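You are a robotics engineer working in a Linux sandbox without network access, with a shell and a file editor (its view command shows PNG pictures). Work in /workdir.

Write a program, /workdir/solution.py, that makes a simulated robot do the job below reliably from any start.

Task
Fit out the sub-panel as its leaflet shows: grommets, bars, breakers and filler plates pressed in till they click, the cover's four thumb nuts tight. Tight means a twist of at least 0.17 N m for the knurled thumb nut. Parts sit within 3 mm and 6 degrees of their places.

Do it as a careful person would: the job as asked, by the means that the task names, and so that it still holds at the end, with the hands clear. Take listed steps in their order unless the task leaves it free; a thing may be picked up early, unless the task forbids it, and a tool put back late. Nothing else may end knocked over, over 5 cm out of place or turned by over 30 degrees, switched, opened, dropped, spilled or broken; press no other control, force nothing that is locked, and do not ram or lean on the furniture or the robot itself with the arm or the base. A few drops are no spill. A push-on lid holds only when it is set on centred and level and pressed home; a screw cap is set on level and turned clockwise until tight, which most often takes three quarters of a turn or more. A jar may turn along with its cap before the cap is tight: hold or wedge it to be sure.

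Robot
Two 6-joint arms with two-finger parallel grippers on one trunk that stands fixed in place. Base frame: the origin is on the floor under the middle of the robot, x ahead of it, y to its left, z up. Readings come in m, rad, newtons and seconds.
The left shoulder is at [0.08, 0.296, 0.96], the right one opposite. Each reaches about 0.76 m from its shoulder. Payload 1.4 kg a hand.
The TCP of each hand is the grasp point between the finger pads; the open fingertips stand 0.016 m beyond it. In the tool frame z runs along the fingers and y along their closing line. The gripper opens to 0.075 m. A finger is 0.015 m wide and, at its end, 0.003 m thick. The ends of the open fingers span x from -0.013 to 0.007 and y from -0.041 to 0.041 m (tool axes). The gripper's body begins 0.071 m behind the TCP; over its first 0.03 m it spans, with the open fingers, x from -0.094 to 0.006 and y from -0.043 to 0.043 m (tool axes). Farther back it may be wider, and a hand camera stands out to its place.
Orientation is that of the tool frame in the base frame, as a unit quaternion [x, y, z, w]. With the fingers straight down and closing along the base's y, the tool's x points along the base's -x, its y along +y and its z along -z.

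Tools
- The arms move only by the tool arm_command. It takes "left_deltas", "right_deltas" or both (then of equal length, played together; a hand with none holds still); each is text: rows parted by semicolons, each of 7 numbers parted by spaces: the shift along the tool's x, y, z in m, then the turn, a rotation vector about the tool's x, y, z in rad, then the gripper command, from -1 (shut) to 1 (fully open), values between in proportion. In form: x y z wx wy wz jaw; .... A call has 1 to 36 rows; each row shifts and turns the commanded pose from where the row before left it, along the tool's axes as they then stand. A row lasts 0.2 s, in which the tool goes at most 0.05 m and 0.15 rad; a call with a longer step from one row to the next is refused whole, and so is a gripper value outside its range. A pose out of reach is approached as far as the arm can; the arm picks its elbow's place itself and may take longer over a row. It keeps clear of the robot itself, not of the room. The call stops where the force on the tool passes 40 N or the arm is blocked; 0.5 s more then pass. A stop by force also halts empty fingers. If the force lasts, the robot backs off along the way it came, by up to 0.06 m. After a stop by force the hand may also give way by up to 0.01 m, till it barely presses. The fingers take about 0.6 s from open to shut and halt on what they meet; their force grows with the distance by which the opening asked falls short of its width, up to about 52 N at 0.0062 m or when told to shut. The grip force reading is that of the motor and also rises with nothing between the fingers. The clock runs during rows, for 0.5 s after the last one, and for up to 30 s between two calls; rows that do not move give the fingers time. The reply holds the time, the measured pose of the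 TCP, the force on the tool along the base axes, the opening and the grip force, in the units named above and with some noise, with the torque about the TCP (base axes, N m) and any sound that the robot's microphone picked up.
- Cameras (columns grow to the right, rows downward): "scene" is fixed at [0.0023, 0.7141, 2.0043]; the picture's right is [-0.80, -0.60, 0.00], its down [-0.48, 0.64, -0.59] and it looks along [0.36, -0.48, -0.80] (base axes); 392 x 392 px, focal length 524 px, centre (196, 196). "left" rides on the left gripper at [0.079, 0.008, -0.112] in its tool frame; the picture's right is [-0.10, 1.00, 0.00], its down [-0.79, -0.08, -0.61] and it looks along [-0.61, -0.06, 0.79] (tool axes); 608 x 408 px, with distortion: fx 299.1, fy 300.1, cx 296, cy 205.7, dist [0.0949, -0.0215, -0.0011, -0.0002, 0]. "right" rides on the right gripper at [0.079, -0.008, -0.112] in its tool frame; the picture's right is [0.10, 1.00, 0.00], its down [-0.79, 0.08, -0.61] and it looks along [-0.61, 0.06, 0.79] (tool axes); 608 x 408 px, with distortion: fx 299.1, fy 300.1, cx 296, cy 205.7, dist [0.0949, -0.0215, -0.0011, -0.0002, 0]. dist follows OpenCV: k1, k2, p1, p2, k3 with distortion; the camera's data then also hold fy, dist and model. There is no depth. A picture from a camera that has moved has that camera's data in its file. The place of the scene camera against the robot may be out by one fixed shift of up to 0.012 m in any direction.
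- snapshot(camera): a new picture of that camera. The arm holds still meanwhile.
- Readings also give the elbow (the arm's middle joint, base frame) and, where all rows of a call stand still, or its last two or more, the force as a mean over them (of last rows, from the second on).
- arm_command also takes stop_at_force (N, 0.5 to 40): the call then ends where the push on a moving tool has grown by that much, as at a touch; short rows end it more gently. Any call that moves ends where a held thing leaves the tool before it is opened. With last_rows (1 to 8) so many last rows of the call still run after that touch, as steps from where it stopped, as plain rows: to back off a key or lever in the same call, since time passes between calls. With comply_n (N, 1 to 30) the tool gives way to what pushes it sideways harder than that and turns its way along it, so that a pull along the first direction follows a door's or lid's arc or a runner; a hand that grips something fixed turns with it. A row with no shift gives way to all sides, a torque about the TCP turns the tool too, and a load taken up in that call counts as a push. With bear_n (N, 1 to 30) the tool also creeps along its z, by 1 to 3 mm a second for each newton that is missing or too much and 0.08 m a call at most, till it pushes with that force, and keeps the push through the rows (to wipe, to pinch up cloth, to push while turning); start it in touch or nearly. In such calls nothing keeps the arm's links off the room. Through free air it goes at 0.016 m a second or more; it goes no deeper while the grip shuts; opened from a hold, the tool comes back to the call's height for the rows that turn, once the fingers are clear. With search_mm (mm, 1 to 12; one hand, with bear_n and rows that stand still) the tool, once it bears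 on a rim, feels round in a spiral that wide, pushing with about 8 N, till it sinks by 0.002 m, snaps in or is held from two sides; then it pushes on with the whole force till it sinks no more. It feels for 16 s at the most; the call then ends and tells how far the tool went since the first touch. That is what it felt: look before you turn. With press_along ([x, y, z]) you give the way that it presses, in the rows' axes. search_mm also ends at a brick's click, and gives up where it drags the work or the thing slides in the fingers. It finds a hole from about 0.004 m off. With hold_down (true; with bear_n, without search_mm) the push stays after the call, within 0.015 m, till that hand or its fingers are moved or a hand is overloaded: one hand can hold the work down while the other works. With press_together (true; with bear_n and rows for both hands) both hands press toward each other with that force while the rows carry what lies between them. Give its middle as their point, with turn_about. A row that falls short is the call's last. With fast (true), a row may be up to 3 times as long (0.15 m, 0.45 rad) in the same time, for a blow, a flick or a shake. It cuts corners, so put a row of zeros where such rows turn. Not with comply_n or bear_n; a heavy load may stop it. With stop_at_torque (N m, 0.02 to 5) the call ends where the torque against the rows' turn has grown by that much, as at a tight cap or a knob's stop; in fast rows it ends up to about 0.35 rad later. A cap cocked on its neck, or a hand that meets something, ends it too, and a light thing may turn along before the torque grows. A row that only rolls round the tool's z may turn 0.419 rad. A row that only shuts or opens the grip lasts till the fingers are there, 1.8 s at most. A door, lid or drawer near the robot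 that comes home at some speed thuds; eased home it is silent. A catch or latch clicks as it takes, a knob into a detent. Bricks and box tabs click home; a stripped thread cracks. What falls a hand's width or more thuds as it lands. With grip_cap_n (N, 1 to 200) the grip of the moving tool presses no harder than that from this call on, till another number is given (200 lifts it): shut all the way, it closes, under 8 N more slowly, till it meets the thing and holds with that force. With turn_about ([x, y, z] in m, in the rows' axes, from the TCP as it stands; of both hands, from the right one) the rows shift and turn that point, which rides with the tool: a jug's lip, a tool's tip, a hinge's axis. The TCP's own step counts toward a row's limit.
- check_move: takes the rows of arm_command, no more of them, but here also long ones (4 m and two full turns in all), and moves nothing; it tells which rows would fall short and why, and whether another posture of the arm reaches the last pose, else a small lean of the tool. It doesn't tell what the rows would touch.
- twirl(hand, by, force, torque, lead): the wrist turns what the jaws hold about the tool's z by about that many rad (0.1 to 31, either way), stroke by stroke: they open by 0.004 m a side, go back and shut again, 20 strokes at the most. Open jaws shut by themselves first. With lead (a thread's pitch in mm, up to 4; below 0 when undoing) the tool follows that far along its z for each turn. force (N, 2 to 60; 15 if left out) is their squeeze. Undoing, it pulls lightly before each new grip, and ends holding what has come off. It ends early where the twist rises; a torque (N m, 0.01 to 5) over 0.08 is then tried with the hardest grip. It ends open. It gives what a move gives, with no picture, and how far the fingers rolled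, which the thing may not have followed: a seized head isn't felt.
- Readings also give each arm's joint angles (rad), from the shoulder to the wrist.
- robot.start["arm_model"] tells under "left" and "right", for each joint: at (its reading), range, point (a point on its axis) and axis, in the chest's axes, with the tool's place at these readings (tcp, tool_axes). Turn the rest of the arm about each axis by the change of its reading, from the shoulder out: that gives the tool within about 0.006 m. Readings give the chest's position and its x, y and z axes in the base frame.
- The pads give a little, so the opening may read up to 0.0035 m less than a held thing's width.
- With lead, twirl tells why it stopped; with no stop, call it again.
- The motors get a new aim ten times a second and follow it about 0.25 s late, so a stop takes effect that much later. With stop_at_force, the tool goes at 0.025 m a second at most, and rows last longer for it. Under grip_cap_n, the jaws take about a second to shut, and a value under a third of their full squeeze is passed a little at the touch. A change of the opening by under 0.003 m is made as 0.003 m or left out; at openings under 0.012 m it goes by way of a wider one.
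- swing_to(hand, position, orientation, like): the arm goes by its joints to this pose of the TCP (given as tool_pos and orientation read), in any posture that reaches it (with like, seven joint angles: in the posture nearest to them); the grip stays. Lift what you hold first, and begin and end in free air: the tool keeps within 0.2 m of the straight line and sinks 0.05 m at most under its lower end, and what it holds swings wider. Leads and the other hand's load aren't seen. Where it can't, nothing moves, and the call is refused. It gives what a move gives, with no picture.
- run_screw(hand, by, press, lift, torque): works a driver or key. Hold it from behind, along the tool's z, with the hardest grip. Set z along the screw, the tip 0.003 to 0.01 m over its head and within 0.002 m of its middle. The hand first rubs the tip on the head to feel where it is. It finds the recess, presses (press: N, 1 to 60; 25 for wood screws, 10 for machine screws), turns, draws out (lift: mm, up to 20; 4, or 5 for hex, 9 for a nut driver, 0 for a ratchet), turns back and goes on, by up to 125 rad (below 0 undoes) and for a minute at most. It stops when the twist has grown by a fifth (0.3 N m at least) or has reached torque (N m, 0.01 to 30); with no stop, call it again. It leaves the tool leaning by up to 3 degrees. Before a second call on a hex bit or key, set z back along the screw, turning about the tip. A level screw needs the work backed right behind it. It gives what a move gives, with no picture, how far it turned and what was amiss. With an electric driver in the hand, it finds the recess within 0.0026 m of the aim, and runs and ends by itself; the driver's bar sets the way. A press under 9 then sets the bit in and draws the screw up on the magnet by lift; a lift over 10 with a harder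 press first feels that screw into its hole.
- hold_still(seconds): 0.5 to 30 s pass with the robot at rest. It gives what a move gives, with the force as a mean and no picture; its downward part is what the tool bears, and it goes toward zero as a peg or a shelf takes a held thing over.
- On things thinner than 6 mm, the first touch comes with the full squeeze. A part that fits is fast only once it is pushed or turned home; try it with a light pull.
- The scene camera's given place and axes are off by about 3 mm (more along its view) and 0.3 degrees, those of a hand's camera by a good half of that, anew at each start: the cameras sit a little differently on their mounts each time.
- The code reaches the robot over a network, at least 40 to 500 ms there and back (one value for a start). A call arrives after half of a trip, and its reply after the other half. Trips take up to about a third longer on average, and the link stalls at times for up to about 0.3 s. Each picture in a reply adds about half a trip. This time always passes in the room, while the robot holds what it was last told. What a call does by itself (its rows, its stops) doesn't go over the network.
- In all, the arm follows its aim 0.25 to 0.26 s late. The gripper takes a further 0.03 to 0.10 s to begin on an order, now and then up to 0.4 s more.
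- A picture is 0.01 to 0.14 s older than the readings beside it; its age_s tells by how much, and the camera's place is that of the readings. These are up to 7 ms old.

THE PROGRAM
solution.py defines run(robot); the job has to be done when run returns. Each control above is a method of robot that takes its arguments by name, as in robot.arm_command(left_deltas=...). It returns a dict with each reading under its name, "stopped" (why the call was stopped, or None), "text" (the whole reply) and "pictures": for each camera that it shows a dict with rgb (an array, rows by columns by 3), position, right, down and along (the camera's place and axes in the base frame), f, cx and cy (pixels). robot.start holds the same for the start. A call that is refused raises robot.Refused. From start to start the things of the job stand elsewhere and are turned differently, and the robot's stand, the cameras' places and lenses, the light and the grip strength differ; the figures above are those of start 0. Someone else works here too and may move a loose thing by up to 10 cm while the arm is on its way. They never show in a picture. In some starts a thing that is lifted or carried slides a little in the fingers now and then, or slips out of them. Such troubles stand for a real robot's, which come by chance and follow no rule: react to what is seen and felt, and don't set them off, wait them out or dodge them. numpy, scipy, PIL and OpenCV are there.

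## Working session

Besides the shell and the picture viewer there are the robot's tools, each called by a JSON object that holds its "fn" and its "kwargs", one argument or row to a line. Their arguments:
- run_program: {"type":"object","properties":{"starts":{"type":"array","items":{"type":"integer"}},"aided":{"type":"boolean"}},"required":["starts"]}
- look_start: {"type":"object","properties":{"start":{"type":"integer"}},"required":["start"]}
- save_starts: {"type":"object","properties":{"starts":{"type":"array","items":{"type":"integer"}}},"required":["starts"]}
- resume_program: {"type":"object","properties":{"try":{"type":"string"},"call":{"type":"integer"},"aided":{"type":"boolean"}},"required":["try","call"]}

Start 0 reads:
time: 0.0
left_tool_pos: [0.3059, 0.2476, 1.001]
left_orientation: [0.002, 1.0, -0.004, 0.001]
left_force: [0.1, -0.1, 0.3]
left_moment: [-0.01, 0.02, 0.0]
left_width: 0.075
left_grip_force: 0.0
left_joint angles: [0.175, 0.086, 0.0, 1.653, 1.401, 1.564, 0.173]
left_elbow: [0.102, 0.2932, 1.2228]
right_tool_pos: [0.2661, -0.0581, 1.0022]
right_orientation: [-0.001, 1.0, 0.007, 0.0]
right_force: [-0.4, 0.1, -0.2]
right_moment: [0.0, 0.0, -0.03]
right_width: 0.075
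right_grip_force: 0.1
right_joint angles: [0.764, 0.29, 0.0, 1.405, 1.438, 1.56, 0.763]
right_elbow: [0.1291, -0.2339, 1.2131]
chest position: [-0.0001, 0.0001, 0.96]
chest axes: [[1.0, 0.0, 0.0], [0.0, 1.0, 0.0], [0.0, 0.0, 1.0]]
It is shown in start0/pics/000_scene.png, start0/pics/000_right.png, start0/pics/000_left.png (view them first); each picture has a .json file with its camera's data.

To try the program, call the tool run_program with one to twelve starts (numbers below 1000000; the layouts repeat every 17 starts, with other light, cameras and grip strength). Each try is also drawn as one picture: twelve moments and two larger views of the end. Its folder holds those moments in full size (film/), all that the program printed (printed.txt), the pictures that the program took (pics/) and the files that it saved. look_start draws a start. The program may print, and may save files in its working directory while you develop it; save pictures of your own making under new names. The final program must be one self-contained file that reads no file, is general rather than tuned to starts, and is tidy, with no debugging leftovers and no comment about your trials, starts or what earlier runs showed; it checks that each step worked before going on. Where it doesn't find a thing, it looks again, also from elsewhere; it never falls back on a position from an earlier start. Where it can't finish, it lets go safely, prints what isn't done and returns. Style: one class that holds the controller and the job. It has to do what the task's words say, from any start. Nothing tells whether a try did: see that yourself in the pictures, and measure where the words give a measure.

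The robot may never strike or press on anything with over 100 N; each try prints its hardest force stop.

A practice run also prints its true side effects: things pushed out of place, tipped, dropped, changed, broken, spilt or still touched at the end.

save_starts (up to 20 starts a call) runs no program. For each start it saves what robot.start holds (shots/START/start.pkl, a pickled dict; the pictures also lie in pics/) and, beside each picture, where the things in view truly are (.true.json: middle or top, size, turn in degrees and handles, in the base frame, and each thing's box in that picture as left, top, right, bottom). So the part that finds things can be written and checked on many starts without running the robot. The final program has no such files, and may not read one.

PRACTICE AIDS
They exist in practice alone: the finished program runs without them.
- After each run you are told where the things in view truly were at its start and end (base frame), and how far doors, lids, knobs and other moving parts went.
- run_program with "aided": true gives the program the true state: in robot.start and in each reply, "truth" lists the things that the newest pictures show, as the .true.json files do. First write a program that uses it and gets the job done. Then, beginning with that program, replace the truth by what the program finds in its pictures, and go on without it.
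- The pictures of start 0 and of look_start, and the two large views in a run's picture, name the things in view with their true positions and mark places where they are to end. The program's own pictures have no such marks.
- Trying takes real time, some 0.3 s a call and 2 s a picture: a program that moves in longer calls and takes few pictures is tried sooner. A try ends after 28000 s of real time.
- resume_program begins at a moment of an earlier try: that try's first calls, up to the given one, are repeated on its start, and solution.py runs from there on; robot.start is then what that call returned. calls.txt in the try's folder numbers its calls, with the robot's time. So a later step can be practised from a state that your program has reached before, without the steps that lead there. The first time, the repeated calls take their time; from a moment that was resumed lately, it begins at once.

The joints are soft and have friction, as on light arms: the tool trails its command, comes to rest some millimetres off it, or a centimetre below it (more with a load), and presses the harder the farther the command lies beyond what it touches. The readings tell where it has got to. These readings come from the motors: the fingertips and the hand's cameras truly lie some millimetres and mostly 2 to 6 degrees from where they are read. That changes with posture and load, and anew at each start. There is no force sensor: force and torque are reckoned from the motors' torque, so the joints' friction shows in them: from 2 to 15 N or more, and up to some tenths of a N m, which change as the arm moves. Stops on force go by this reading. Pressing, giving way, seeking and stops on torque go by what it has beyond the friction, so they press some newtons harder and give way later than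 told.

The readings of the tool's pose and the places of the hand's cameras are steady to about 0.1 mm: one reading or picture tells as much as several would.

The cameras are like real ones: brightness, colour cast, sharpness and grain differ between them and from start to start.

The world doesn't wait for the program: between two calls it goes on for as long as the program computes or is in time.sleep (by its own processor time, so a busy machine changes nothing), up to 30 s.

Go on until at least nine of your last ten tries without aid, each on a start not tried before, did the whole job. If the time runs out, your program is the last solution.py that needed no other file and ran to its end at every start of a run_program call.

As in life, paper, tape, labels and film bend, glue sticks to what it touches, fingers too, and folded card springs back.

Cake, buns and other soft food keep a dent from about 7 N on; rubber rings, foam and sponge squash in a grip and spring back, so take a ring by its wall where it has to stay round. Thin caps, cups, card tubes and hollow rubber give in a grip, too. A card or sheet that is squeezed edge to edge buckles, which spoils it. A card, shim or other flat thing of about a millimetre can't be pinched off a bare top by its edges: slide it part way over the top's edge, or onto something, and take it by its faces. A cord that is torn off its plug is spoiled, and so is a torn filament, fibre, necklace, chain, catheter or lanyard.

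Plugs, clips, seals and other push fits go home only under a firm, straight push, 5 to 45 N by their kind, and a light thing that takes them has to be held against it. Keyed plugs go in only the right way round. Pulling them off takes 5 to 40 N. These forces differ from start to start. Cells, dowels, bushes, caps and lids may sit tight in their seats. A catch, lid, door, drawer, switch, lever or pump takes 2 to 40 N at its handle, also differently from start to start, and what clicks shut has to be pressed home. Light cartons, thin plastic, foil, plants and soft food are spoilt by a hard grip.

```bash
cd /workdir; ls -laR . | head -50; cat start0/pics/*.json; nproc; free -g; python3 -c "import cv2, scipy, numpy; print(cv2.__version__, scipy.__version__, numpy.__version__)"
```

```text
.:
total 16
drwxr-xr-x  4 agent agent 4096 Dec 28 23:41 .
drwxr-xr-x 22 root  root  4096 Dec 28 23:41 ..
drwxr-xr-x  2 agent agent 4096 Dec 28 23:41 pics
drwxr-xr-x  3 agent agent 4096 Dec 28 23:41 start0

./pics:
total 8
drwxr-xr-x 2 agent agent 4096 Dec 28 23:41 .
drwxr-xr-x 4 agent agent 4096 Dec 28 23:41 ..

./start0:
total 12
drwxr-xr-x 3 agent agent 4096 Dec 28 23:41 .
drwxr-xr-x 4 agent agent 4096 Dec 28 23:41 ..
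drwxr-xr-x 2 agent agent 4096 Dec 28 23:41 pics

./start0/pics:
total 996
drwxr-xr-x 2 agent agent   4096 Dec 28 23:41 .
drwxr-xr-x 3 agent agent   4096 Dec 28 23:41 ..
-rw-r--r-- 1 agent agent    277 Jan  1  1970 000_left.json
-rw-r--r-- 1 agent agent 355564 Jan  1  1970 000_left.png
-rw-r--r-- 1 agent agent    276 Jan  1  1970 000_right.json
-rw-r--r-- 1 agent agent 349124 Jan  1  1970 000_right.png
-rw-r--r-- 1 agent agent    198 Jan  1  1970 000_scene.json
-rw-r--r-- 1 agent agent 290705 Jan  1  1970 000_scene.png
{"position": [0.2273, 0.2569, 1.1138], "right": [0.0997, 0.995, -0.0082], "down": [0.7862, -0.0737, 0.6136], "along": [0.6099, -0.0676, -0.7896], "f": 299.1, "cx": 296.0, "cy": 205.7, "fy": 300.1, "dist": [0.0949, -0.0215, -0.0011, -0.0002, 0], "model": "radial", "age_s": 0.1}{"position": [0.1873, -0.0679, 1.1147], "right": [-0.1006, 0.9948, 0.0133], "down": [0.7869, 0.0714, 0.613], "along": [0.6089, 0.0721, -0.79], "f": 299.1, "cx": 296.0, "cy": 205.7, "fy": 300.1, "dist": [0.0949, -0.0215, -0.0011, -0.0002, 0], "model": "radial", "age_s": 0.107}{"position": [0.0023, 0.7141, 2.0043], "right": [-0.802, -0.5973, 0.0], "down": [-0.4801, 0.6447, -0.5949], "along": [0.3553, -0.4771, -0.8038], "f": 523.8, "cx": 196.0, "cy": 196.0, "age_s": 0.088}2
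               total        used        free      shared  buff/cache   available
Mem:               3           0           3           0           0           3
Swap:              0           0           0
4.12.0 1.16.1 2.3.5
```

View /workdir/start0/pics/000_scene.png

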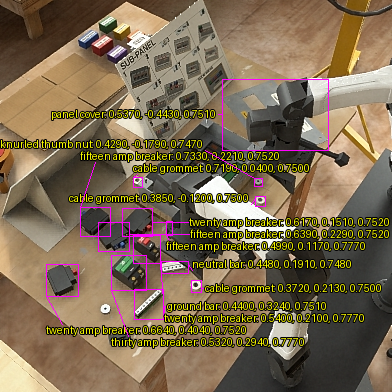

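View /workdir/start0/pics/000_right.png

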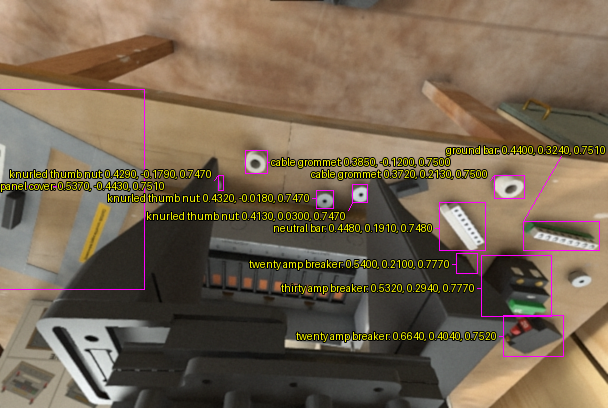

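View /workdir/start0/pics/000_left.png

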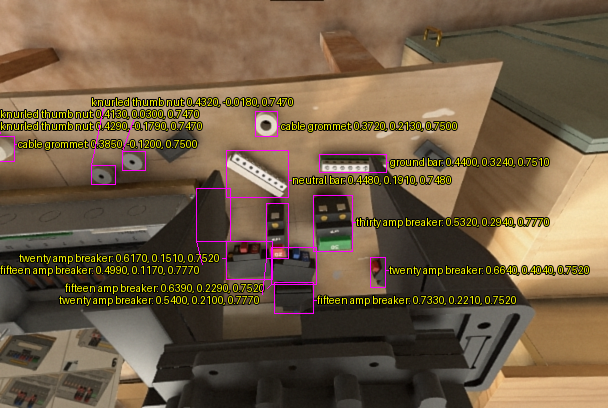

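{"fn": "save_starts", "kwargs": {
  "starts": [0,1,2,3,4,5,6,7,8,9,10,11,12,13,14,15,16]
}}

```text
shots/0: start.pkl, pics/000_scene.true.json, pics/000_right.true.json, pics/000_left.true.json
shots/1: start.pkl, pics/000_scene.true.json, pics/000_right.true.json, pics/000_left.true.json
shots/2: start.pkl, pics/000_scene.true.json, pics/000_right.true.json, pics/000_left.true.json
shots/3: start.pkl, pics/000_scene.true.json, pics/000_right.true.json, pics/000_left.true.json
shots/4: start.pkl, pics/000_scene.true.json, pics/000_right.true.json, pics/000_left.true.json
shots/5: start.pkl, pics/000_scene.true.json, pics/000_right.true.json, pics/000_left.true.json
shots/6: start.pkl, pics/000_scene.true.json, pics/000_right.true.json, pics/000_left.true.json
shots/7: start.pkl, pics/000_scene.true.json, pics/000_right.true.json, pics/000_left.true.json
shots/8: start.pkl, pics/000_scene.true.json, pics/000_right.true.json, pics/000_left.true.json
shots/9: start.pkl, pics/000_scene.true.json, pics/000_right.true.json, pics/000_left.true.json
shots/10: start.pkl, pics/000_scene.true.json, pics/000_right.true.json, pics/000_left.true.json
shots/11: start.pkl, pics/000_scene.true.json, pics/000_right.true.json, pics/000_left.true.json
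shots/12: start.pkl, pics/000_scene.true.json, pics/000_right.true.json, pics/000_left.true.json
shots/13: start.pkl, pics/000_scene.true.json, pics/000_right.true.json, pics/000_left.true.json
shots/14: start.pkl, pics/000_scene.true.json, pics/000_right.true.json, pics/000_left.true.json
shots/15: start.pkl, pics/000_scene.true.json, pics/000_right.true.json, pics/000_left.true.json
shots/16: start.pkl, pics/000_scene.true.json, pics/000_right.true.json, pics/000_left.true.json
```

{"fn": "look_start", "kwargs": {
  "start": 1
}}

```text
time: 0.0
left_tool_pos: [0.303, 0.2513, 1.0005]
left_orientation: [0.0, 1.0, -0.002, -0.003]
left_force: [0.0, 0.5, 0.0]
left_moment: [0.0, -0.04, 0.04]
left_width: 0.075
left_grip_force: 0.1
left_joint angles: [0.166, 0.079, 0.0, 1.663, 1.403, 1.566, 0.166]
left_elbow: [0.1001, 0.2929, 1.2231]
right_tool_pos: [0.2638, -0.0724, 1.0013]
right_orientation: [-0.003, 1.0, -0.002, 0.003]
right_force: [0.0, 0.1, 0.2]
right_moment: [-0.01, 0.02, -0.01]
right_width: 0.075
right_grip_force: 0.0
right_joint angles: [0.747, 0.25, 0.0, 1.459, 1.431, 1.578, 0.742]
right_elbow: [0.1231, -0.2421, 1.2161]
chest position: [0.0002, -0.0, 0.9602]
chest axes: [[1.0, 0.0004, 0.0], [-0.0004, 1.0, 0.0], [0.0, 0.0, 1.0]]
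pictures: runs/002_start1/pics/000_scene.png, runs/002_start1/pics/000_right.png, runs/002_start1/pics/000_left.png
```

```bash
cd /workdir; ls shots/0 shots/0/pics; cat shots/0/pics/000_scene.true.json; echo; python3 -c "
import pickle
d=pickle.load(open('shots/0/start.pkl','rb'))
for k,v in d.items():
    if k!='pictures': print(k, repr(v)[:3000])
for k,v in d['pictures'].items(): print(k, {a:(b if a!='rgb' else b.shape) for a,b in v.items()})
"
```

```text
shots/0:
pics
start.pkl

shots/0/pics:
000_left.json
000_left.png
000_left.true.json
000_right.json
000_right.png
000_right.true.json
000_scene.json
000_scene.png
000_scene.true.json
{"time_s": 0.0, "things": [{"name": "panel cover", "centre": [0.537, -0.443, 0.751], "size": [0.33, 0.21, 0.022], "yaw": -25.0, "tilt": 0, "foot_top_z": [0.74, 0.762], "box": [222, 79, 328, 150]}, {"name": "cable grommet", "centre": [0.719, 0.04, 0.75], "size": [0.027, 0.027, 0.021], "yaw": -68.0, "tilt": 0, "foot_top_z": [0.74, 0.761], "box": [133, 177, 142, 187]}, {"name": "cable grommet", "centre": [0.372, 0.213, 0.75], "size": [0.027, 0.027, 0.021], "yaw": 136.0, "tilt": 0, "foot_top_z": [0.74, 0.761], "box": [191, 280, 201, 292]}, {"name": "cable grommet", "centre": [0.385, -0.12, 0.75], "size": [0.027, 0.027, 0.021], "yaw": 62.0, "tilt": 0, "foot_top_z": [0.74, 0.761], "box": [255, 196, 265, 206]}, {"name": "neutral bar", "centre": [0.448, 0.191, 0.748], "size": [0.09, 0.016, 0.023], "yaw": -132.0, "tilt": 90, "foot_top_z": [0.74, 0.756], "box": [161, 261, 188, 273]}, {"name": "ground bar", "centre": [0.44, 0.324, 0.751], "size": [0.09, 0.016, 0.023], "yaw": -96.0, "tilt": 0, "foot_top_z": [0.74, 0.763], "box": [134, 289, 163, 319]}, {"name": "twenty amp breaker", "centre": [0.617, 0.151, 0.752], "size": [0.025, 0.074, 0.075], "yaw":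 1.0, "tilt": 90, "foot_top_z": [0.74, 0.765], "box": [122, 208, 152, 236]}, {"name": "fifteen amp breaker", "centre": [0.733, 0.221, 0.752], "size": [0.025, 0.074, 0.075], "yaw": 177.0, "tilt": 90, "foot_top_z": [0.74, 0.765], "box": [80, 207, 110, 236]}, {"name": "fifteen amp breaker", "centre": [0.639, 0.229, 0.752], "size": [0.025, 0.074, 0.075], "yaw": -16.0, "tilt": 90, "foot_top_z": [0.74, 0.765], "box": [98, 222, 129, 251]}, {"name": "twenty amp breaker", "centre": [0.664, 0.404, 0.752], "size": [0.025, 0.074, 0.075], "yaw": 66.0, "tilt": 90, "foot_top_z": [0.74, 0.765], "box": [46, 264, 78, 296]}, {"name": "fifteen amp breaker", "centre": [0.499, 0.117, 0.777], "size": [0.025, 0.074, 0.075], "yaw": -83.0, "tilt": 0, "foot_top_z": [0.74, 0.815], "box": [166, 221, 172, 235]}, {"name": "twenty amp breaker", "centre": [0.54, 0.21, 0.777], "size": [0.025, 0.074, 0.075], "yaw": -90.0, "tilt": 0, "foot_top_z": [0.74, 0.815], "box": [133, 235, 160, 263]}, {"name": "thirty amp breaker", "centre": [0.532, 0.294, 0.777], "size": [0.051, 0.074, 0.075], "yaw": -89.0, "tilt": 0, "foot_top_z": [0.74, 0.815], "box": [111, 255, 146, 290]}, {"name": "knurled thumb nut", "centre": [0.429, -0.179, 0.747], "size": [0.024, 0.024, 0.015], "yaw": 51.0, "tilt": 0, "foot_top_z": [0.74, 0.755], "box": [254, 178, 262, 186]}, {"name": "knurled thumb nut", "centre": [0.413, 0.03, 0.747], "size": [0.024, 0.024, 0.015], "yaw": -26.0, "tilt": 0, "foot_top_z": [0.74, 0.755]}, {"name": "knurled thumb nut", "centre": [0.432, -0.018, 0.747], "size": [0.024, 0.024, 0.015], "yaw": 163.0, "tilt": 0, "foot_top_z": [0.74, 0.755]}]}
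stopped None
text 'time: 0.0\nleft_tool_pos: [0.3059, 0.2476, 1.001]\nleft_orientation: [0.002, 1.0, -0.004, 0.001]\nleft_force: [0.1, -0.1, 0.3]\nleft_moment: [-0.01, 0.02, 0.0]\nleft_width: 0.075\nleft_grip_force: 0.0\nleft_joint angles: [0.175, 0.086, 0.0, 1.653, 1.401, 1.564, 0.173]\nleft_elbow: [0.102, 0.2932, 1.2228]\nright_tool_pos: [0.2661, -0.0581, 1.0022]\nright_orientation: [-0.001, 1.0, 0.007, 0.0]\nright_force: [-0.4, 0.1, -0.2]\nright_moment: [0.0, 0.0, -0.03]\nright_width: 0.075\nright_grip_force: 0.1\nright_joint angles: [0.764, 0.29, 0.0, 1.405, 1.438, 1.56, 0.763]\nright_elbow: [0.1291, -0.2339, 1.2131]\nchest position: [-0.0001, 0.0001, 0.96]\nchest axes: [[1.0, 0.0, 0.0], [0.0, 1.0, 0.0], [0.0, 0.0, 1.0]]'
time 0.0
left_tool_pos [0.3059, 0.2476, 1.001]
left_orientation [0.002, 1.0, -0.004, 0.001]
left_force [0.1, -0.1, 0.3]
left_moment [-0.01, 0.02, 0.0]
left_width 0.075
left_grip_force 0.0
left_joint angles [0.175, 0.086, 0.0, 1.653, 1.401, 1.564, 0.173]
left_elbow [0.102, 0.2932, 1.2228]
right_tool_pos [0.2661, -0.0581, 1.0022]
right_orientation [-0.001, 1.0, 0.007, 0.0]
right_force [-0.4, 0.1, -0.2]
right_moment [0.0, 0.0, -0.03]
right_width 0.075
right_grip_force 0.1
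right_joint angles [0.764, 0.29, 0.0, 1.405, 1.438, 1.56, 0.763]
right_elbow [0.1291, -0.2339, 1.2131]
chest position [-0.0001, 0.0001, 0.96]
chest axes [[1.0, 0.0, 0.0], [0.0, 1.0, 0.0], [0.0, 0.0, 1.0]]
arm_model {'left': {'at': [0.17506, 0.08552, 0.0, 1.65213, 1.40185, 1.56364, 0.17226], 'range': [[-2.58309, 3.01942], [-1.53589, 2.05949], [0.0, 0.0], [0.03491, 3.05433], [-1.53589, 1.53589], [0.03491, 3.10669], [-2.05949, 2.05949]], 'point': [[0.06, 0.3, -0.0409], [0.0797, 0.2965, 0.0], [0.0797, 0.2965, 0.0], [0.1019, 0.2926, 0.263], [0.3496, 0.2487, 0.2815], [0.3887, 0.2419, 0.2076], [0.3498, 0.2485, 0.1722]], 'axis': [[0.0, 0.0, -1.0], [0.1742, 0.9847, 0.0], [0.0, 0.0, 0.0], [0.1742, 0.9847, 0.0], [0.1742, 0.9847, 0.0], [0.9847, -0.1742, 0.0022], [-0.0009, 0.0074, 1.0]], 'slides': [False, False, False, False, False, False, False], 'tcp': [0.3059, 0.2476, 0.0412], 'tool_axes': [[-1.0, 0.0029, -0.0009], [0.0029, 1.0, -0.0074], [0.0009, -0.0074, -1.0]]}, 'right': {'at': [0.76463, 0.28903, 0.0, 1.40499, 1.43798, 1.56067, 0.76236], 'range': [[-2.58309, 3.01942], [-1.53589, 2.05949], [0.0, 0.0], [0.03491, 3.05433], [-1.53589, 1.53589], [0.03491, 3.10669], [-2.05949, 2.05949]], 'point': [[0.06, -0.3, -0.0409], [0.0744, -0.2861, 0.0], [0.0744, -0.2861, 0.0], [0.1287, -0.234, 0.253], [0.3095, -0.0606, 0.2825], [0.3385, -0.0328, 0.2088], [0.31, -0.0597, 0.1732]], 'axis': [[0.0, 0.0, 1.0], [-0.6923, 0.7217, 0.0], [0.0, 0.0, 0.0], [-0.6923, 0.7217, 0.0], [-0.6923, 0.7217, 0.0], [-0.7216, -0.6922, -0.0095], [-0.0001, 0.0138, -0.9999]], 'slides': [False, False, False, False, False, False, False], 'tcp': [0.266, -0.058, 0.0422], 'tool_axes': [[-1.0, -0.0023, 0.0001], [-0.0023, 0.9999, 0.0138], [-0.0001, 0.0138, -0.9999]]}}
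scene {'position': array([0.0023, 0.7141, 2.0043]), 'right': array([-0.802 , -0.5973,  0.    ]), 'down': array([-0.4801,  0.6447, -0.5949]), 'along': array([ 0.3553, -0.4771, -0.8038]), 'f': 523.8, 'cx': 196.0, 'cy': 196.0, 'age_s': 0.088, 'rgb': (392, 392, 3)}
right {'position': array([ 0.1873, -0.0679,  1.1147]), 'right': array([-0.1006,  0.9948,  0.0133]), 'down': array([0.7869, 0.0714, 0.613 ]), 'along': array([ 0.6089,  0.0721, -0.79  ]), 'f': 299.1, 'cx': 296.0, 'cy': 205.7, 'fy': 300.1, 'dist': array([ 0.0949, -0.0215, -0.0011, -0.0002,  0.    ]), 'model': 'radial', 'age_s': 0.107, 'rgb': (408, 608, 3)}
left {'position': array([0.2273, 0.2569, 1.1138]), 'right': array([ 0.0997,  0.995 , -0.0082]), 'down': array([ 0.7862, -0.0737,  0.6136]), 'along': array([ 0.6099, -0.0676, -0.7896]), 'f': 299.1, 'cx': 296.0, 'cy': 205.7, 'fy': 300.1, 'dist': array([ 0.0949, -0.0215, -0.0011, -0.0002,  0.    ]), 'model': 'radial', 'age_s': 0.1, 'rgb': (408, 608, 3)}
```

View /workdir/runs/002_start1/pics/000_scene.png

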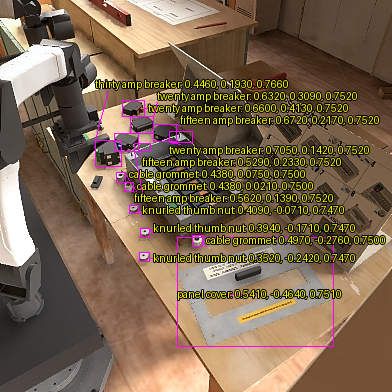

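```bash
cd /workdir; mkdir -p v tools; python3 -c "
import cv2, numpy as np
ims=[cv2.imread(f'shots/{i}/pics/000_scene.png') for i in range(17)]
ims.append(np.zeros_like(ims[0]))
cv2.imwrite('v/scenes_a.png', np.vstack([np.hstack(ims[r*3:r*3+3]) for r in range(3)]))
cv2.imwrite('v/scenes_b.png', np.vstack([np.hstack(ims[9+r*3:9+r*3+3]) for r in range(3)]))
cv2.imwrite('v/s0.png', cv2.resize(ims[0],None,fx=3,fy=3,interpolation=cv2.INTER_CUBIC))
import json
for i in range(17):
    print('== start',i, json.load(open(f'shots/{i}/pics/000_scene.json'))['position'])
    seen={}
    for c in ['scene','left','right']:
        for t in json.load(open(f'shots/{i}/pics/000_{c}.true.json'))['things']:
            seen[(t['name'],tuple(t['centre']))]=t
    for k,t in sorted(seen.items()):
        if i<3: print('  ',{a:b for a,b in t.items() if a!='box'})
    print(len(seen), sorted(set(k[0] for k in seen)))
"
```

```text
== start 0 [0.0023, 0.7141, 2.0043]
   {'name': 'cable grommet', 'centre': [0.372, 0.213, 0.75], 'size': [0.027, 0.027, 0.021], 'yaw': 136.0, 'tilt': 0, 'foot_top_z': [0.74, 0.761]}
   {'name': 'cable grommet', 'centre': [0.385, -0.12, 0.75], 'size': [0.027, 0.027, 0.021], 'yaw': 62.0, 'tilt': 0, 'foot_top_z': [0.74, 0.761]}
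   {'name': 'cable grommet', 'centre': [0.719, 0.04, 0.75], 'size': [0.027, 0.027, 0.021], 'yaw': -68.0, 'tilt': 0, 'foot_top_z': [0.74, 0.761]}
   {'name': 'fifteen amp breaker', 'centre': [0.499, 0.117, 0.777], 'size': [0.025, 0.074, 0.075], 'yaw': -83.0, 'tilt': 0, 'foot_top_z': [0.74, 0.815]}
   {'name': 'fifteen amp breaker', 'centre': [0.639, 0.229, 0.752], 'size': [0.025, 0.074, 0.075], 'yaw': -16.0, 'tilt': 90, 'foot_top_z': [0.74, 0.765]}
   {'name': 'fifteen amp breaker', 'centre': [0.733, 0.221, 0.752], 'size': [0.025, 0.074, 0.075], 'yaw': 177.0, 'tilt': 90, 'foot_top_z': [0.74, 0.765]}
   {'name': 'ground bar', 'centre': [0.44, 0.324, 0.751], 'size': [0.09, 0.016, 0.023], 'yaw': -96.0, 'tilt': 0, 'foot_top_z': [0.74, 0.763]}
   {'name': 'knurled thumb nut', 'centre': [0.413, 0.03, 0.747], 'size': [0.024, 0.024, 0.015], 'yaw': -26.0, 'tilt': 0, 'foot_top_z': [0.74, 0.755]}
   {'name': 'knurled thumb nut', 'centre': [0.429, -0.179, 0.747], 'size': [0.024, 0.024, 0.015], 'yaw': 51.0, 'tilt': 0, 'foot_top_z': [0.74, 0.755]}
   {'name': 'knurled thumb nut', 'centre': [0.432, -0.018, 0.747], 'size': [0.024, 0.024, 0.015], 'yaw': 163.0, 'tilt': 0, 'foot_top_z': [0.74, 0.755]}
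   {'name': 'neutral bar', 'centre': [0.448, 0.191, 0.748], 'size': [0.09, 0.016, 0.023], 'yaw': -132.0, 'tilt': 90, 'foot_top_z': [0.74, 0.756]}
   {'name': 'panel cover', 'centre': [0.537, -0.443, 0.751], 'size': [0.33, 0.21, 0.022], 'yaw': -25.0, 'tilt': 0, 'foot_top_z': [0.74, 0.762]}
   {'name': 'thirty amp breaker', 'centre': [0.532, 0.294, 0.777], 'size': [0.051, 0.074, 0.075], 'yaw': -89.0, 'tilt': 0, 'foot_top_z': [0.74, 0.815]}
   {'name': 'twenty amp breaker', 'centre': [0.54, 0.21, 0.777], 'size': [0.025, 0.074, 0.075], 'yaw': -90.0, 'tilt': 0, 'foot_top_z': [0.74, 0.815]}
   {'name': 'twenty amp breaker', 'centre': [0.617, 0.151, 0.752], 'size': [0.025, 0.074, 0.075], 'yaw': 1.0, 'tilt': 90, 'foot_top_z': [0.74, 0.765]}
   {'name': 'twenty amp breaker', 'centre': [0.664, 0.404, 0.752], 'size': [0.025, 0.074, 0.075], 'yaw': 66.0, 'tilt': 90, 'foot_top_z': [0.74, 0.765]}
16 ['cable grommet', 'fifteen amp breaker', 'ground bar', 'knurled thumb nut', 'neutral bar', 'panel cover', 'thirty amp breaker', 'twenty amp breaker']
== start 1 [0.1187, -0.8395, 1.5849]
   {'name': 'cable grommet', 'centre': [0.438, 0.021, 0.75], 'size': [0.027, 0.027, 0.021], 'yaw': 97.0, 'tilt': 0, 'foot_top_z': [0.74, 0.761]}
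   {'name': 'cable grommet', 'centre': [0.438, 0.075, 0.75], 'size': [0.027, 0.027, 0.021], 'yaw': -162.0, 'tilt': 0, 'foot_top_z': [0.74, 0.761]}
   {'name': 'cable grommet', 'centre': [0.497, -0.276, 0.75], 'size': [0.027, 0.027, 0.021], 'yaw': -122.0, 'tilt': 0, 'foot_top_z': [0.74, 0.761]}
   {'name': 'fifteen amp breaker', 'centre': [0.529, 0.233, 0.752], 'size': [0.025, 0.074, 0.075], 'yaw': 28.0, 'tilt': 90, 'foot_top_z': [0.74, 0.765]}
   {'name': 'fifteen amp breaker', 'centre': [0.562, 0.139, 0.752], 'size': [0.025, 0.074, 0.075], 'yaw': 119.0, 'tilt': 90, 'foot_top_z': [0.74, 0.765]}
   {'name': 'fifteen amp breaker', 'centre': [0.672, 0.217, 0.752], 'size': [0.025, 0.074, 0.075], 'yaw': -64.0, 'tilt': 90, 'foot_top_z': [0.74, 0.765]}
   {'name': 'ground bar', 'centre': [0.423, 0.309, 0.748], 'size': [0.09, 0.016, 0.023], 'yaw': -90.0, 'tilt': 90, 'foot_top_z': [0.74, 0.756]}
   {'name': 'knurled thumb nut', 'centre': [0.352, -0.242, 0.747], 'size': [0.024, 0.024, 0.015], 'yaw': -113.0, 'tilt': 0, 'foot_top_z': [0.74, 0.755]}
   {'name': 'knurled thumb nut', 'centre': [0.394, -0.171, 0.747], 'size': [0.024, 0.024, 0.015], 'yaw': -132.0, 'tilt': 0, 'foot_top_z': [0.74, 0.755]}
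   {'name': 'knurled thumb nut', 'centre': [0.409, -0.071, 0.747], 'size': [0.024, 0.024, 0.015], 'yaw': 126.0, 'tilt': 0, 'foot_top_z': [0.74, 0.755]}
   {'name': 'neutral bar', 'centre': [0.416, 0.396, 0.748], 'size': [0.09, 0.016, 0.023], 'yaw': 175.0, 'tilt': 90, 'foot_top_z': [0.74, 0.756]}
   {'name': 'panel cover', 'centre': [0.541, -0.464, 0.751], 'size': [0.33, 0.21, 0.022], 'yaw': 168.0, 'tilt': 0, 'foot_top_z': [0.74, 0.762]}
   {'name': 'thirty amp breaker', 'centre': [0.446, 0.193, 0.766], 'size': [0.051, 0.074, 0.075], 'yaw': -14.0, 'tilt': 90, 'foot_top_z': [0.74, 0.791]}
   {'name': 'twenty amp breaker', 'centre': [0.632, 0.309, 0.752], 'size': [0.025, 0.074, 0.075], 'yaw': -89.0, 'tilt': 90, 'foot_top_z': [0.74, 0.765]}
   {'name': 'twenty amp breaker', 'centre': [0.66, 0.413, 0.752], 'size': [0.025, 0.074, 0.075], 'yaw': 117.0, 'tilt': 90, 'foot_top_z': [0.74, 0.765]}
   {'name': 'twenty amp breaker', 'centre': [0.705, 0.142, 0.752], 'size': [0.025, 0.074, 0.075], 'yaw': -139.0, 'tilt': 90, 'foot_top_z': [0.74, 0.765]}
16 ['cable grommet', 'fifteen amp breaker', 'ground bar', 'knurled thumb nut', 'neutral bar', 'panel cover', 'thirty amp breaker', 'twenty amp breaker']
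== start 2 [-0.0326, -0.8512, 1.5314]
   {'name': 'cable grommet', 'centre': [0.292, 0.105, 0.75], 'size': [0.027, 0.027, 0.021], 'yaw': 69.0, 'tilt': 0, 'foot_top_z': [0.74, 0.761]}
   {'name': 'cable grommet', 'centre': [0.306, 0.001, 0.75], 'size': [0.027, 0.027, 0.021], 'yaw': -5.0, 'tilt': 0, 'foot_top_z': [0.74, 0.761]}
   {'name': 'cable grommet', 'centre': [0.323, -0.123, 0.75], 'size': [0.027, 0.027, 0.021], 'yaw': -52.0, 'tilt': 0, 'foot_top_z': [0.74, 0.761]}
   {'name': 'fifteen amp breaker', 'centre': [0.413, 0.087, 0.777], 'size': [0.025, 0.074, 0.075], 'yaw': -55.0, 'tilt': 0, 'foot_top_z': [0.74, 0.815]}
   {'name': 'fifteen amp breaker', 'centre': [0.541, 0.247, 0.752], 'size': [0.025, 0.074, 0.075], 'yaw': 180.0, 'tilt': 90, 'foot_top_z': [0.74, 0.765]}
   {'name': 'fifteen amp breaker', 'centre': [0.552, 0.16, 0.777], 'size': [0.025, 0.074, 0.075], 'yaw': -90.0, 'tilt': 0, 'foot_top_z': [0.74, 0.815]}
   {'name': 'ground bar', 'centre': [0.392, 0.204, 0.748], 'size': [0.09, 0.016, 0.023], 'yaw': 89.0, 'tilt': 90, 'foot_top_z': [0.74, 0.756]}
   {'name': 'knurled thumb nut', 'centre': [0.307, -0.308, 0.747], 'size': [0.024, 0.024, 0.015], 'yaw': -167.0, 'tilt': 0, 'foot_top_z': [0.74, 0.755]}
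   {'name': 'knurled thumb nut', 'centre': [0.324, -0.068, 0.747], 'size': [0.024, 0.024, 0.015], 'yaw': 82.0, 'tilt': 0, 'foot_top_z': [0.74, 0.755]}
   {'name': 'knurled thumb nut', 'centre': [0.588, -0.331, 0.747], 'size': [0.024, 0.024, 0.015], 'yaw': -12.0, 'tilt': 0, 'foot_top_z': [0.74, 0.755]}
   {'name': 'neutral bar', 'centre': [0.345, 0.133, 0.748], 'size': [0.09, 0.016, 0.023], 'yaw': -93.0, 'tilt': 90, 'foot_top_z': [0.74, 0.756]}
   {'name': 'panel cover', 'centre': [0.442, -0.499, 0.751], 'size': [0.33, 0.21, 0.022], 'yaw': -1.0, 'tilt': 0, 'foot_top_z': [0.74, 0.762]}
   {'name': 'thirty amp breaker', 'centre': [0.313, 0.249, 0.766], 'size': [0.051, 0.074, 0.075], 'yaw': -19.0, 'tilt': 90, 'foot_top_z': [0.74, 0.791]}
   {'name': 'twenty amp breaker', 'centre': [0.443, 0.217, 0.752], 'size': [0.025, 0.074, 0.075], 'yaw': -13.0, 'tilt': 90, 'foot_top_z': [0.74, 0.765]}
   {'name': 'twenty amp breaker', 'centre': [0.549, 0.107, 0.777], 'size': [0.025, 0.074, 0.075], 'yaw': -85.0, 'tilt': 0, 'foot_top_z': [0.74, 0.815]}
   {'name': 'twenty amp breaker', 'centre': [0.607, 0.357, 0.752], 'size': [0.025, 0.074, 0.075], 'yaw': 12.0, 'tilt': 90, 'foot_top_z': [0.74, 0.765]}
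16 ['cable grommet', 'fifteen amp breaker', 'ground bar', 'knurled thumb nut', 'neutral bar', 'panel cover', 'thirty amp breaker', 'twenty amp breaker']
== start 3 [0.1261, -0.8997, 1.7049]
16 ['cable grommet', 'fifteen amp breaker', 'ground bar', 'knurled thumb nut', 'neutral bar', 'panel cover', 'thirty amp breaker', 'twenty amp breaker']
== start 4 [0.2598, -0.9978, 1.1032]
16 ['cable grommet', 'fifteen amp breaker', 'ground bar', 'knurled thumb nut', 'neutral bar', 'panel cover', 'thirty amp breaker', 'twenty amp breaker']
== start 5 [0.3122, -0.8572, 1.6442]
16 ['cable grommet', 'fifteen amp breaker', 'ground bar', 'knurled thumb nut', 'neutral bar', 'panel cover', 'thirty amp breaker', 'twenty amp breaker']
== start 6 [-0.0924, -0.4554, 1.7461]
16 ['cable grommet', 'fifteen amp breaker', 'ground bar', 'knurled thumb nut', 'neutral bar', 'panel cover', 'thirty amp breaker', 'twenty amp breaker']
== start 7 [-0.1439, -1.367, 1.2418]
16 ['cable grommet', 'fifteen amp breaker', 'ground bar', 'knurled thumb nut', 'neutral bar', 'panel cover', 'thirty amp breaker', 'twenty amp breaker']
== start 8 [0.0325, 0.8948, 1.3183]
16 ['cable grommet', 'fifteen amp breaker', 'ground bar', 'knurled thumb nut', 'neutral bar', 'panel cover', 'thirty amp breaker', 'twenty amp breaker']
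== start 9 [0.1067, 0.8354, 1.4975]
16 ['cable grommet', 'fifteen amp breaker', 'ground bar', 'knurled thumb nut', 'neutral bar', 'panel cover', 'thirty amp breaker', 'twenty amp breaker']
== start 10 [-0.3963, -0.9141, 1.7525]
16 ['cable grommet', 'fifteen amp breaker', 'ground bar', 'knurled thumb nut', 'neutral bar', 'panel cover', 'thirty amp breaker', 'twenty amp breaker']
== start 11 [0.0003, -0.8227, 1.8939]
16 ['cable grommet', 'fifteen amp breaker', 'ground bar', 'knurled thumb nut', 'neutral bar', 'panel cover', 'thirty amp breaker', 'twenty amp breaker']
== start 12 [0.2211, -1.131, 1.2644]
16 ['cable grommet', 'fifteen amp breaker', 'ground bar', 'knurled thumb nut', 'neutral bar', 'panel cover', 'thirty amp breaker', 'twenty amp breaker']
== start 13 [0.0023, -0.9885, 1.0952]
16 ['cable grommet', 'fifteen amp breaker', 'ground bar', 'knurled thumb nut', 'neutral bar', 'panel cover', 'thirty amp breaker', 'twenty amp breaker']
== start 14 [0.0167, -0.0191, 1.473]
16 ['cable grommet', 'fifteen amp breaker', 'ground bar', 'knurled thumb nut', 'neutral bar', 'panel cover', 'thirty amp breaker', 'twenty amp breaker']
== start 15 [-0.1995, -0.7946, 1.949]
16 ['cable grommet', 'fifteen amp breaker', 'ground bar', 'knurled thumb nut', 'neutral bar', 'panel cover', 'thirty amp breaker', 'twenty amp breaker']
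== start 16 [-0.5985, -0.9514, 2.1227]
16 ['cable grommet', 'fifteen amp breaker', 'filler plate', 'ground bar', 'knurled thumb nut', 'neutral bar', 'panel cover', 'thirty amp breaker', 'twenty amp breaker']
```

View /workdir/v/scenes_a.png

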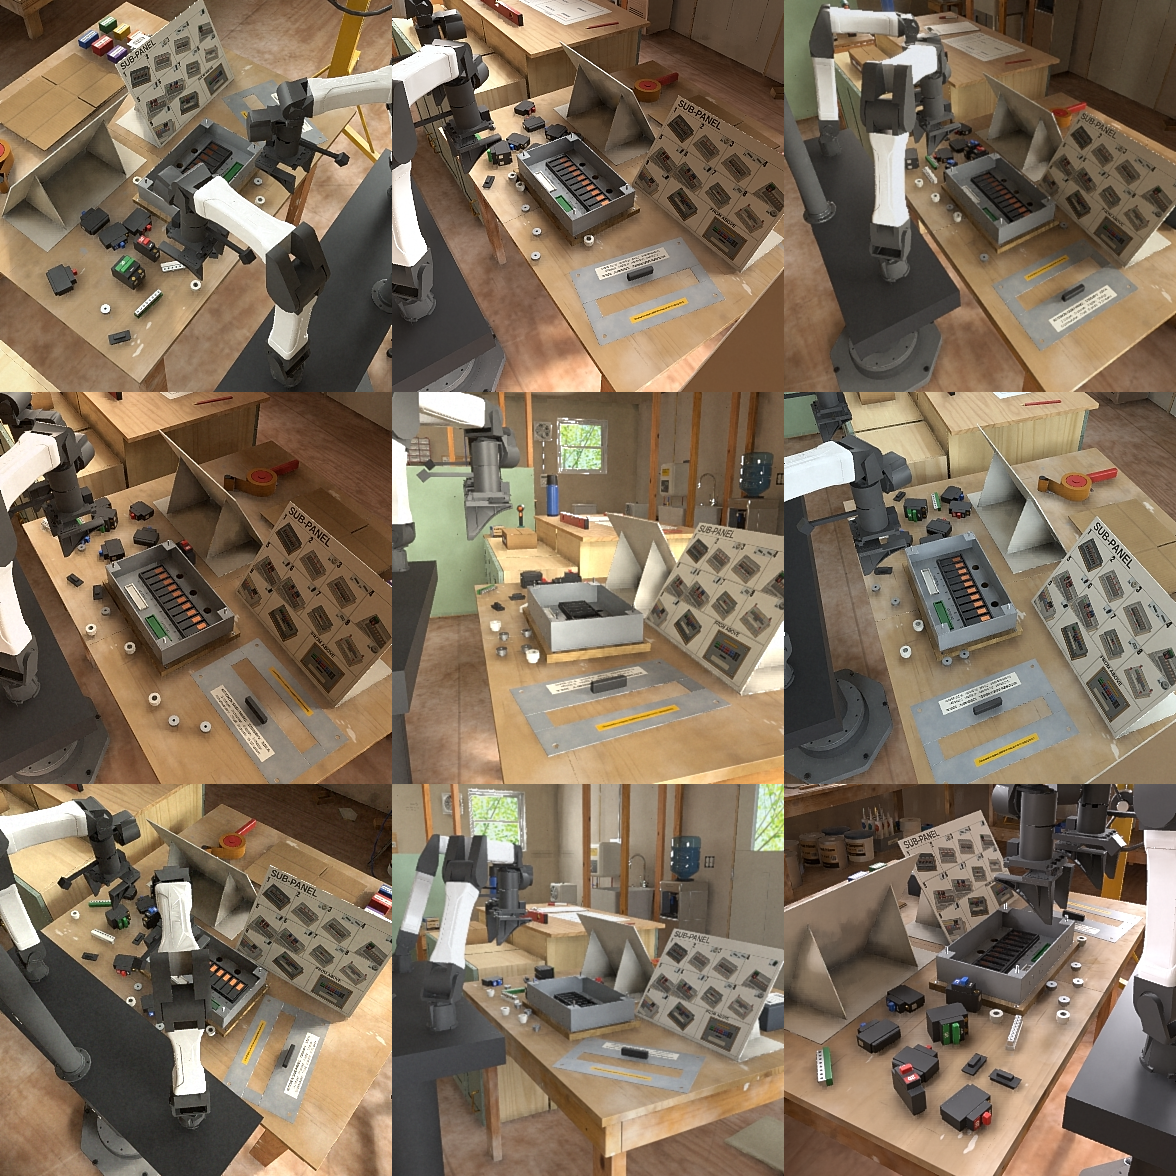

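View /workdir/v/scenes_b.png

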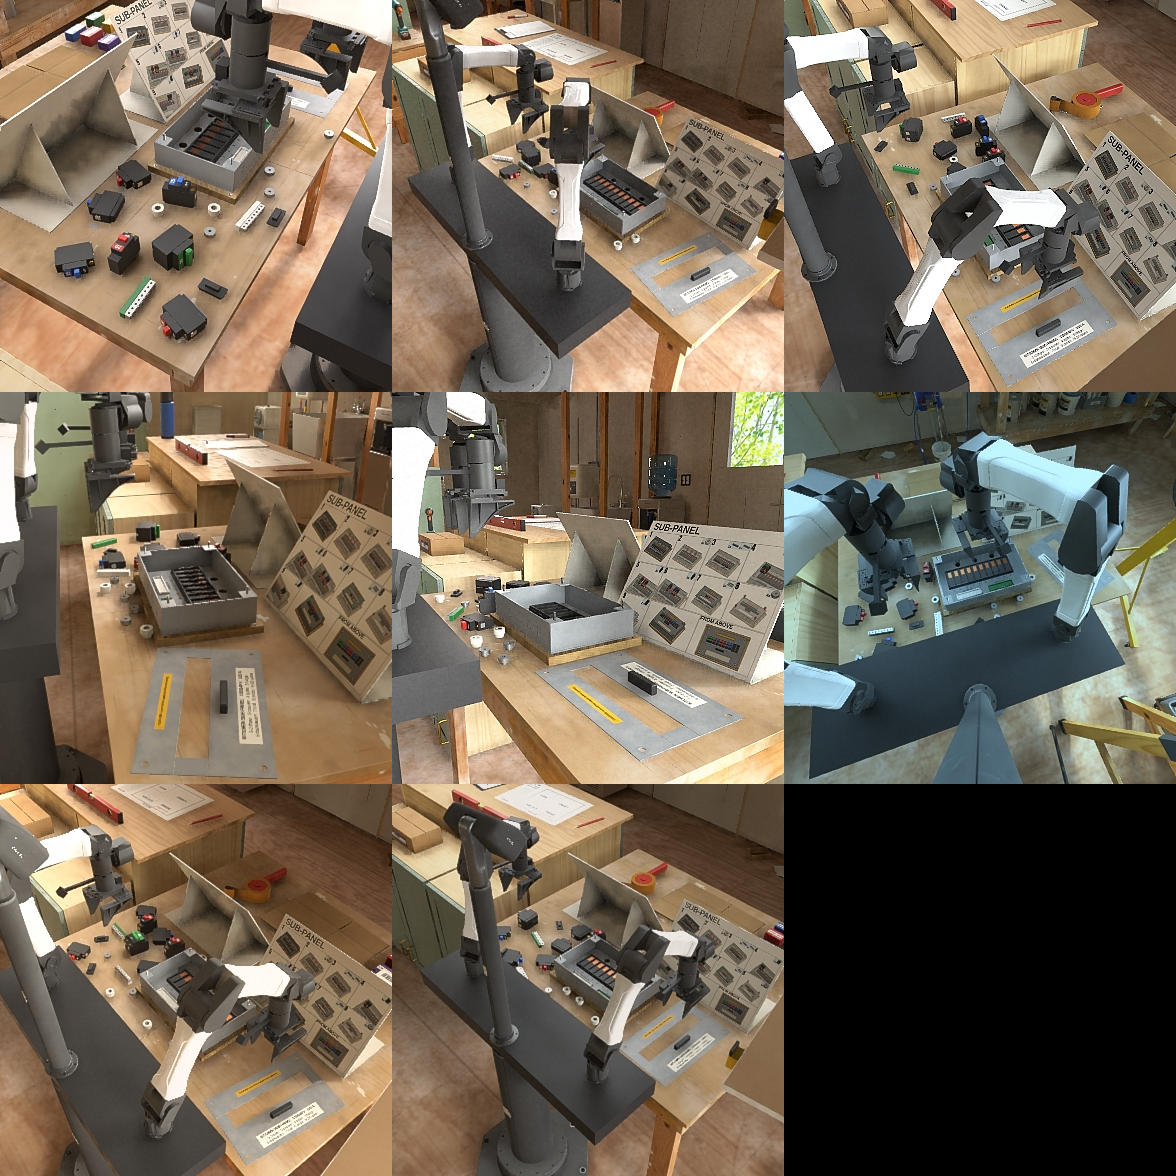

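View /workdir/v/s0.png

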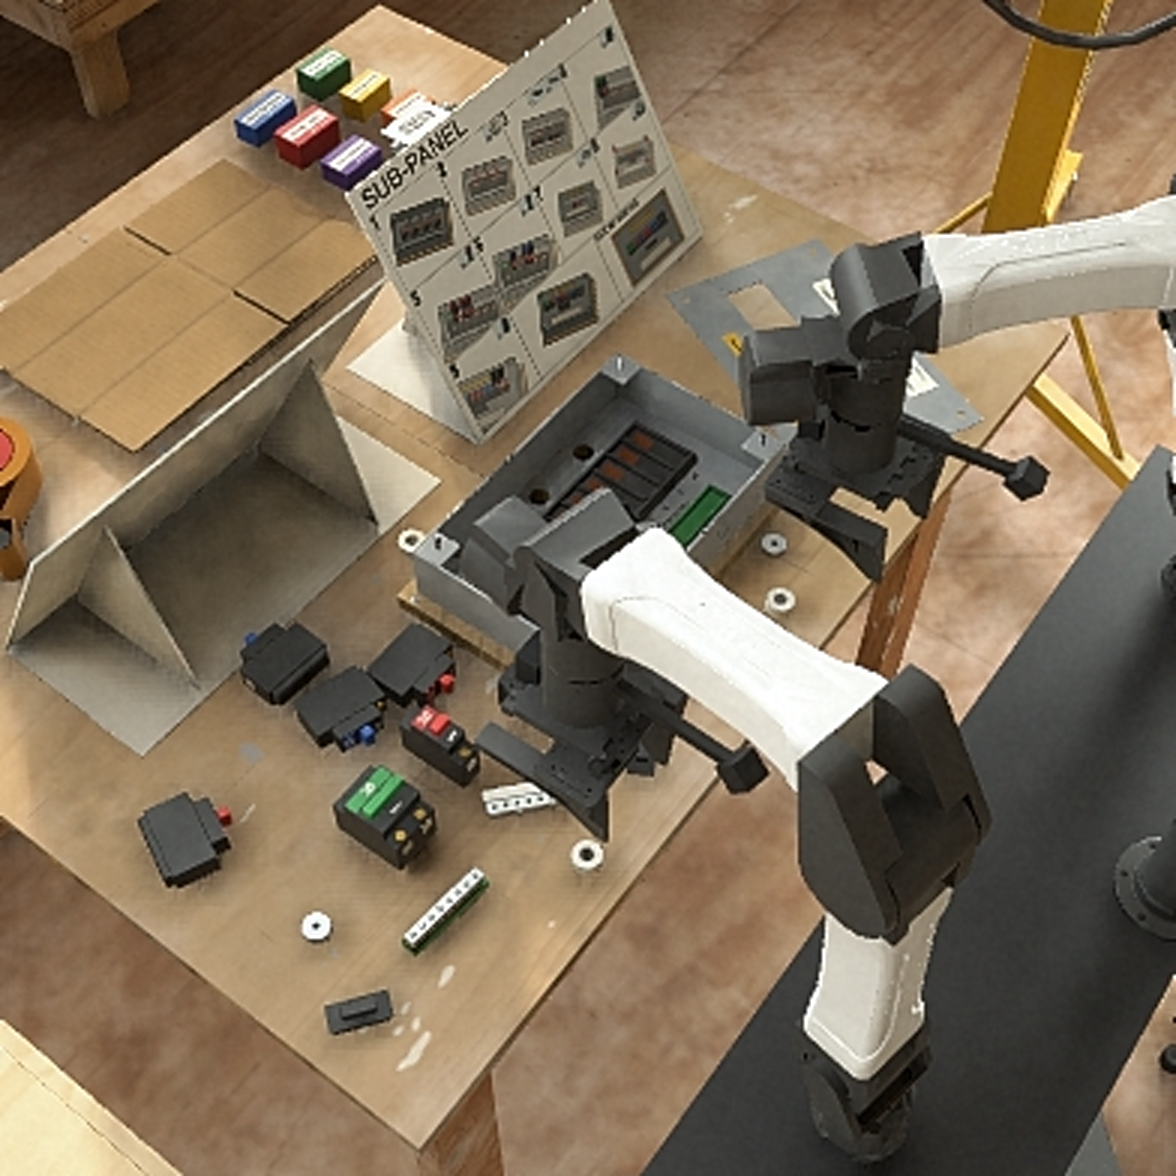

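```bash
cd /workdir; cat > tools/base.py <<'EOF'
import numpy as np, cv2, pickle, json
from scipy.spatial.transform import Rotation as Rot
def Rz(a): return Rot.from_rotvec([0,0,a]).as_matrix()
def Ry(a): return Rot.from_rotvec([0,a,0]).as_matrix()
def Rx(a): return Rot.from_rotvec([a,0,0]).as_matrix()
DOWN=np.diag([-1.,1,-1])
class X:
    def __init__(s, robot):
        s.r=robot; s.last=robot.start; s.n=0; s.log=[]
    def pose(s,h):
        return np.array(s.last[h+'_tool_pos']), Rot.from_quat(s.last[h+'_orientation']).as_matrix()
    def rows(s,h,p,R,jaw,step=0.03,ang=0.12):
        p0,R0=s.pose(h)
        rv=Rot.from_matrix(R0.T@R).as_rotvec()
        n=int(max(1,np.ceil(np.linalg.norm(p-p0)/step),np.ceil(np.linalg.norm(rv)/ang)))
        out=[];Rc=R0
        for i in range(n):
            d=Rc.T@(p-p0)/n
            out.append(list(d)+list(rv/n)+[jaw]); Rc=Rc@Rot.from_rotvec(rv/n).as_matrix()
        return out
    def cmd(s,h,rows,**k):
        s.last=s.r.arm_command(**{h+'_deltas':';'.join(' '.join('%.6f'%v for v in r) for r in rows)},**k)
        return s.last
    def go(s,h,p,R,jaw,**k):
        r=s.cmd(h,s.rows(h,np.array(p),R,jaw),**k)
        pp,RR=s.pose(h)
        print('go',h,np.round(p,4),'err',np.round((pp-p)*1000,1),np.round(np.degrees(Rot.from_matrix(RR@R.T).as_rotvec()),2),r['stopped'],list(r['pictures']), r[h+'_force'], r[h+'_joint angles'])
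        return r
    def snap(s,c):
        r=s.r.snapshot(camera=c); s.log.append(r); return r
    def save(s):
        pickle.dump(s.log,open('log.pkl','wb'))
EOF
cat tools/base.py > solution.py; cat >> solution.py <<'EOF'
def run(robot):
    x=X(robot)
    print([a for a in dir(robot) if not a.startswith('_')])
    print(robot.start.get('truth'))
    r=x.go('left',[0.35,0.35,1.0],DOWN,1)
    print(r['text'])
    r=x.go('right',[0.45,-0.1,1.0],DOWN@Ry(0.0),1)
    r=x.snap('right'); print(r['text'], r.keys())
    r=x.go('right',[0.56,-0.08,0.98],Ry(0.3)@DOWN,1)
    r=x.snap('right')
    r=x.go('right',[0.56,-0.08,0.95],Ry(-0.3)@DOWN,1)
    r=x.snap('right')
    r=x.go('right',[0.58,-0.2,0.98],Rz(-0.3)@Ry(-0.7)@DOWN,1)
    r=x.snap('right')
    r=x.go('right',[0.62,-0.25,1.0],Rz(-0.4)@Ry(-0.9)@DOWN,1)
    r=x.snap('right')
    r=x.snap('scene')
    x.save()
EOF
```

```text
(no output)
```

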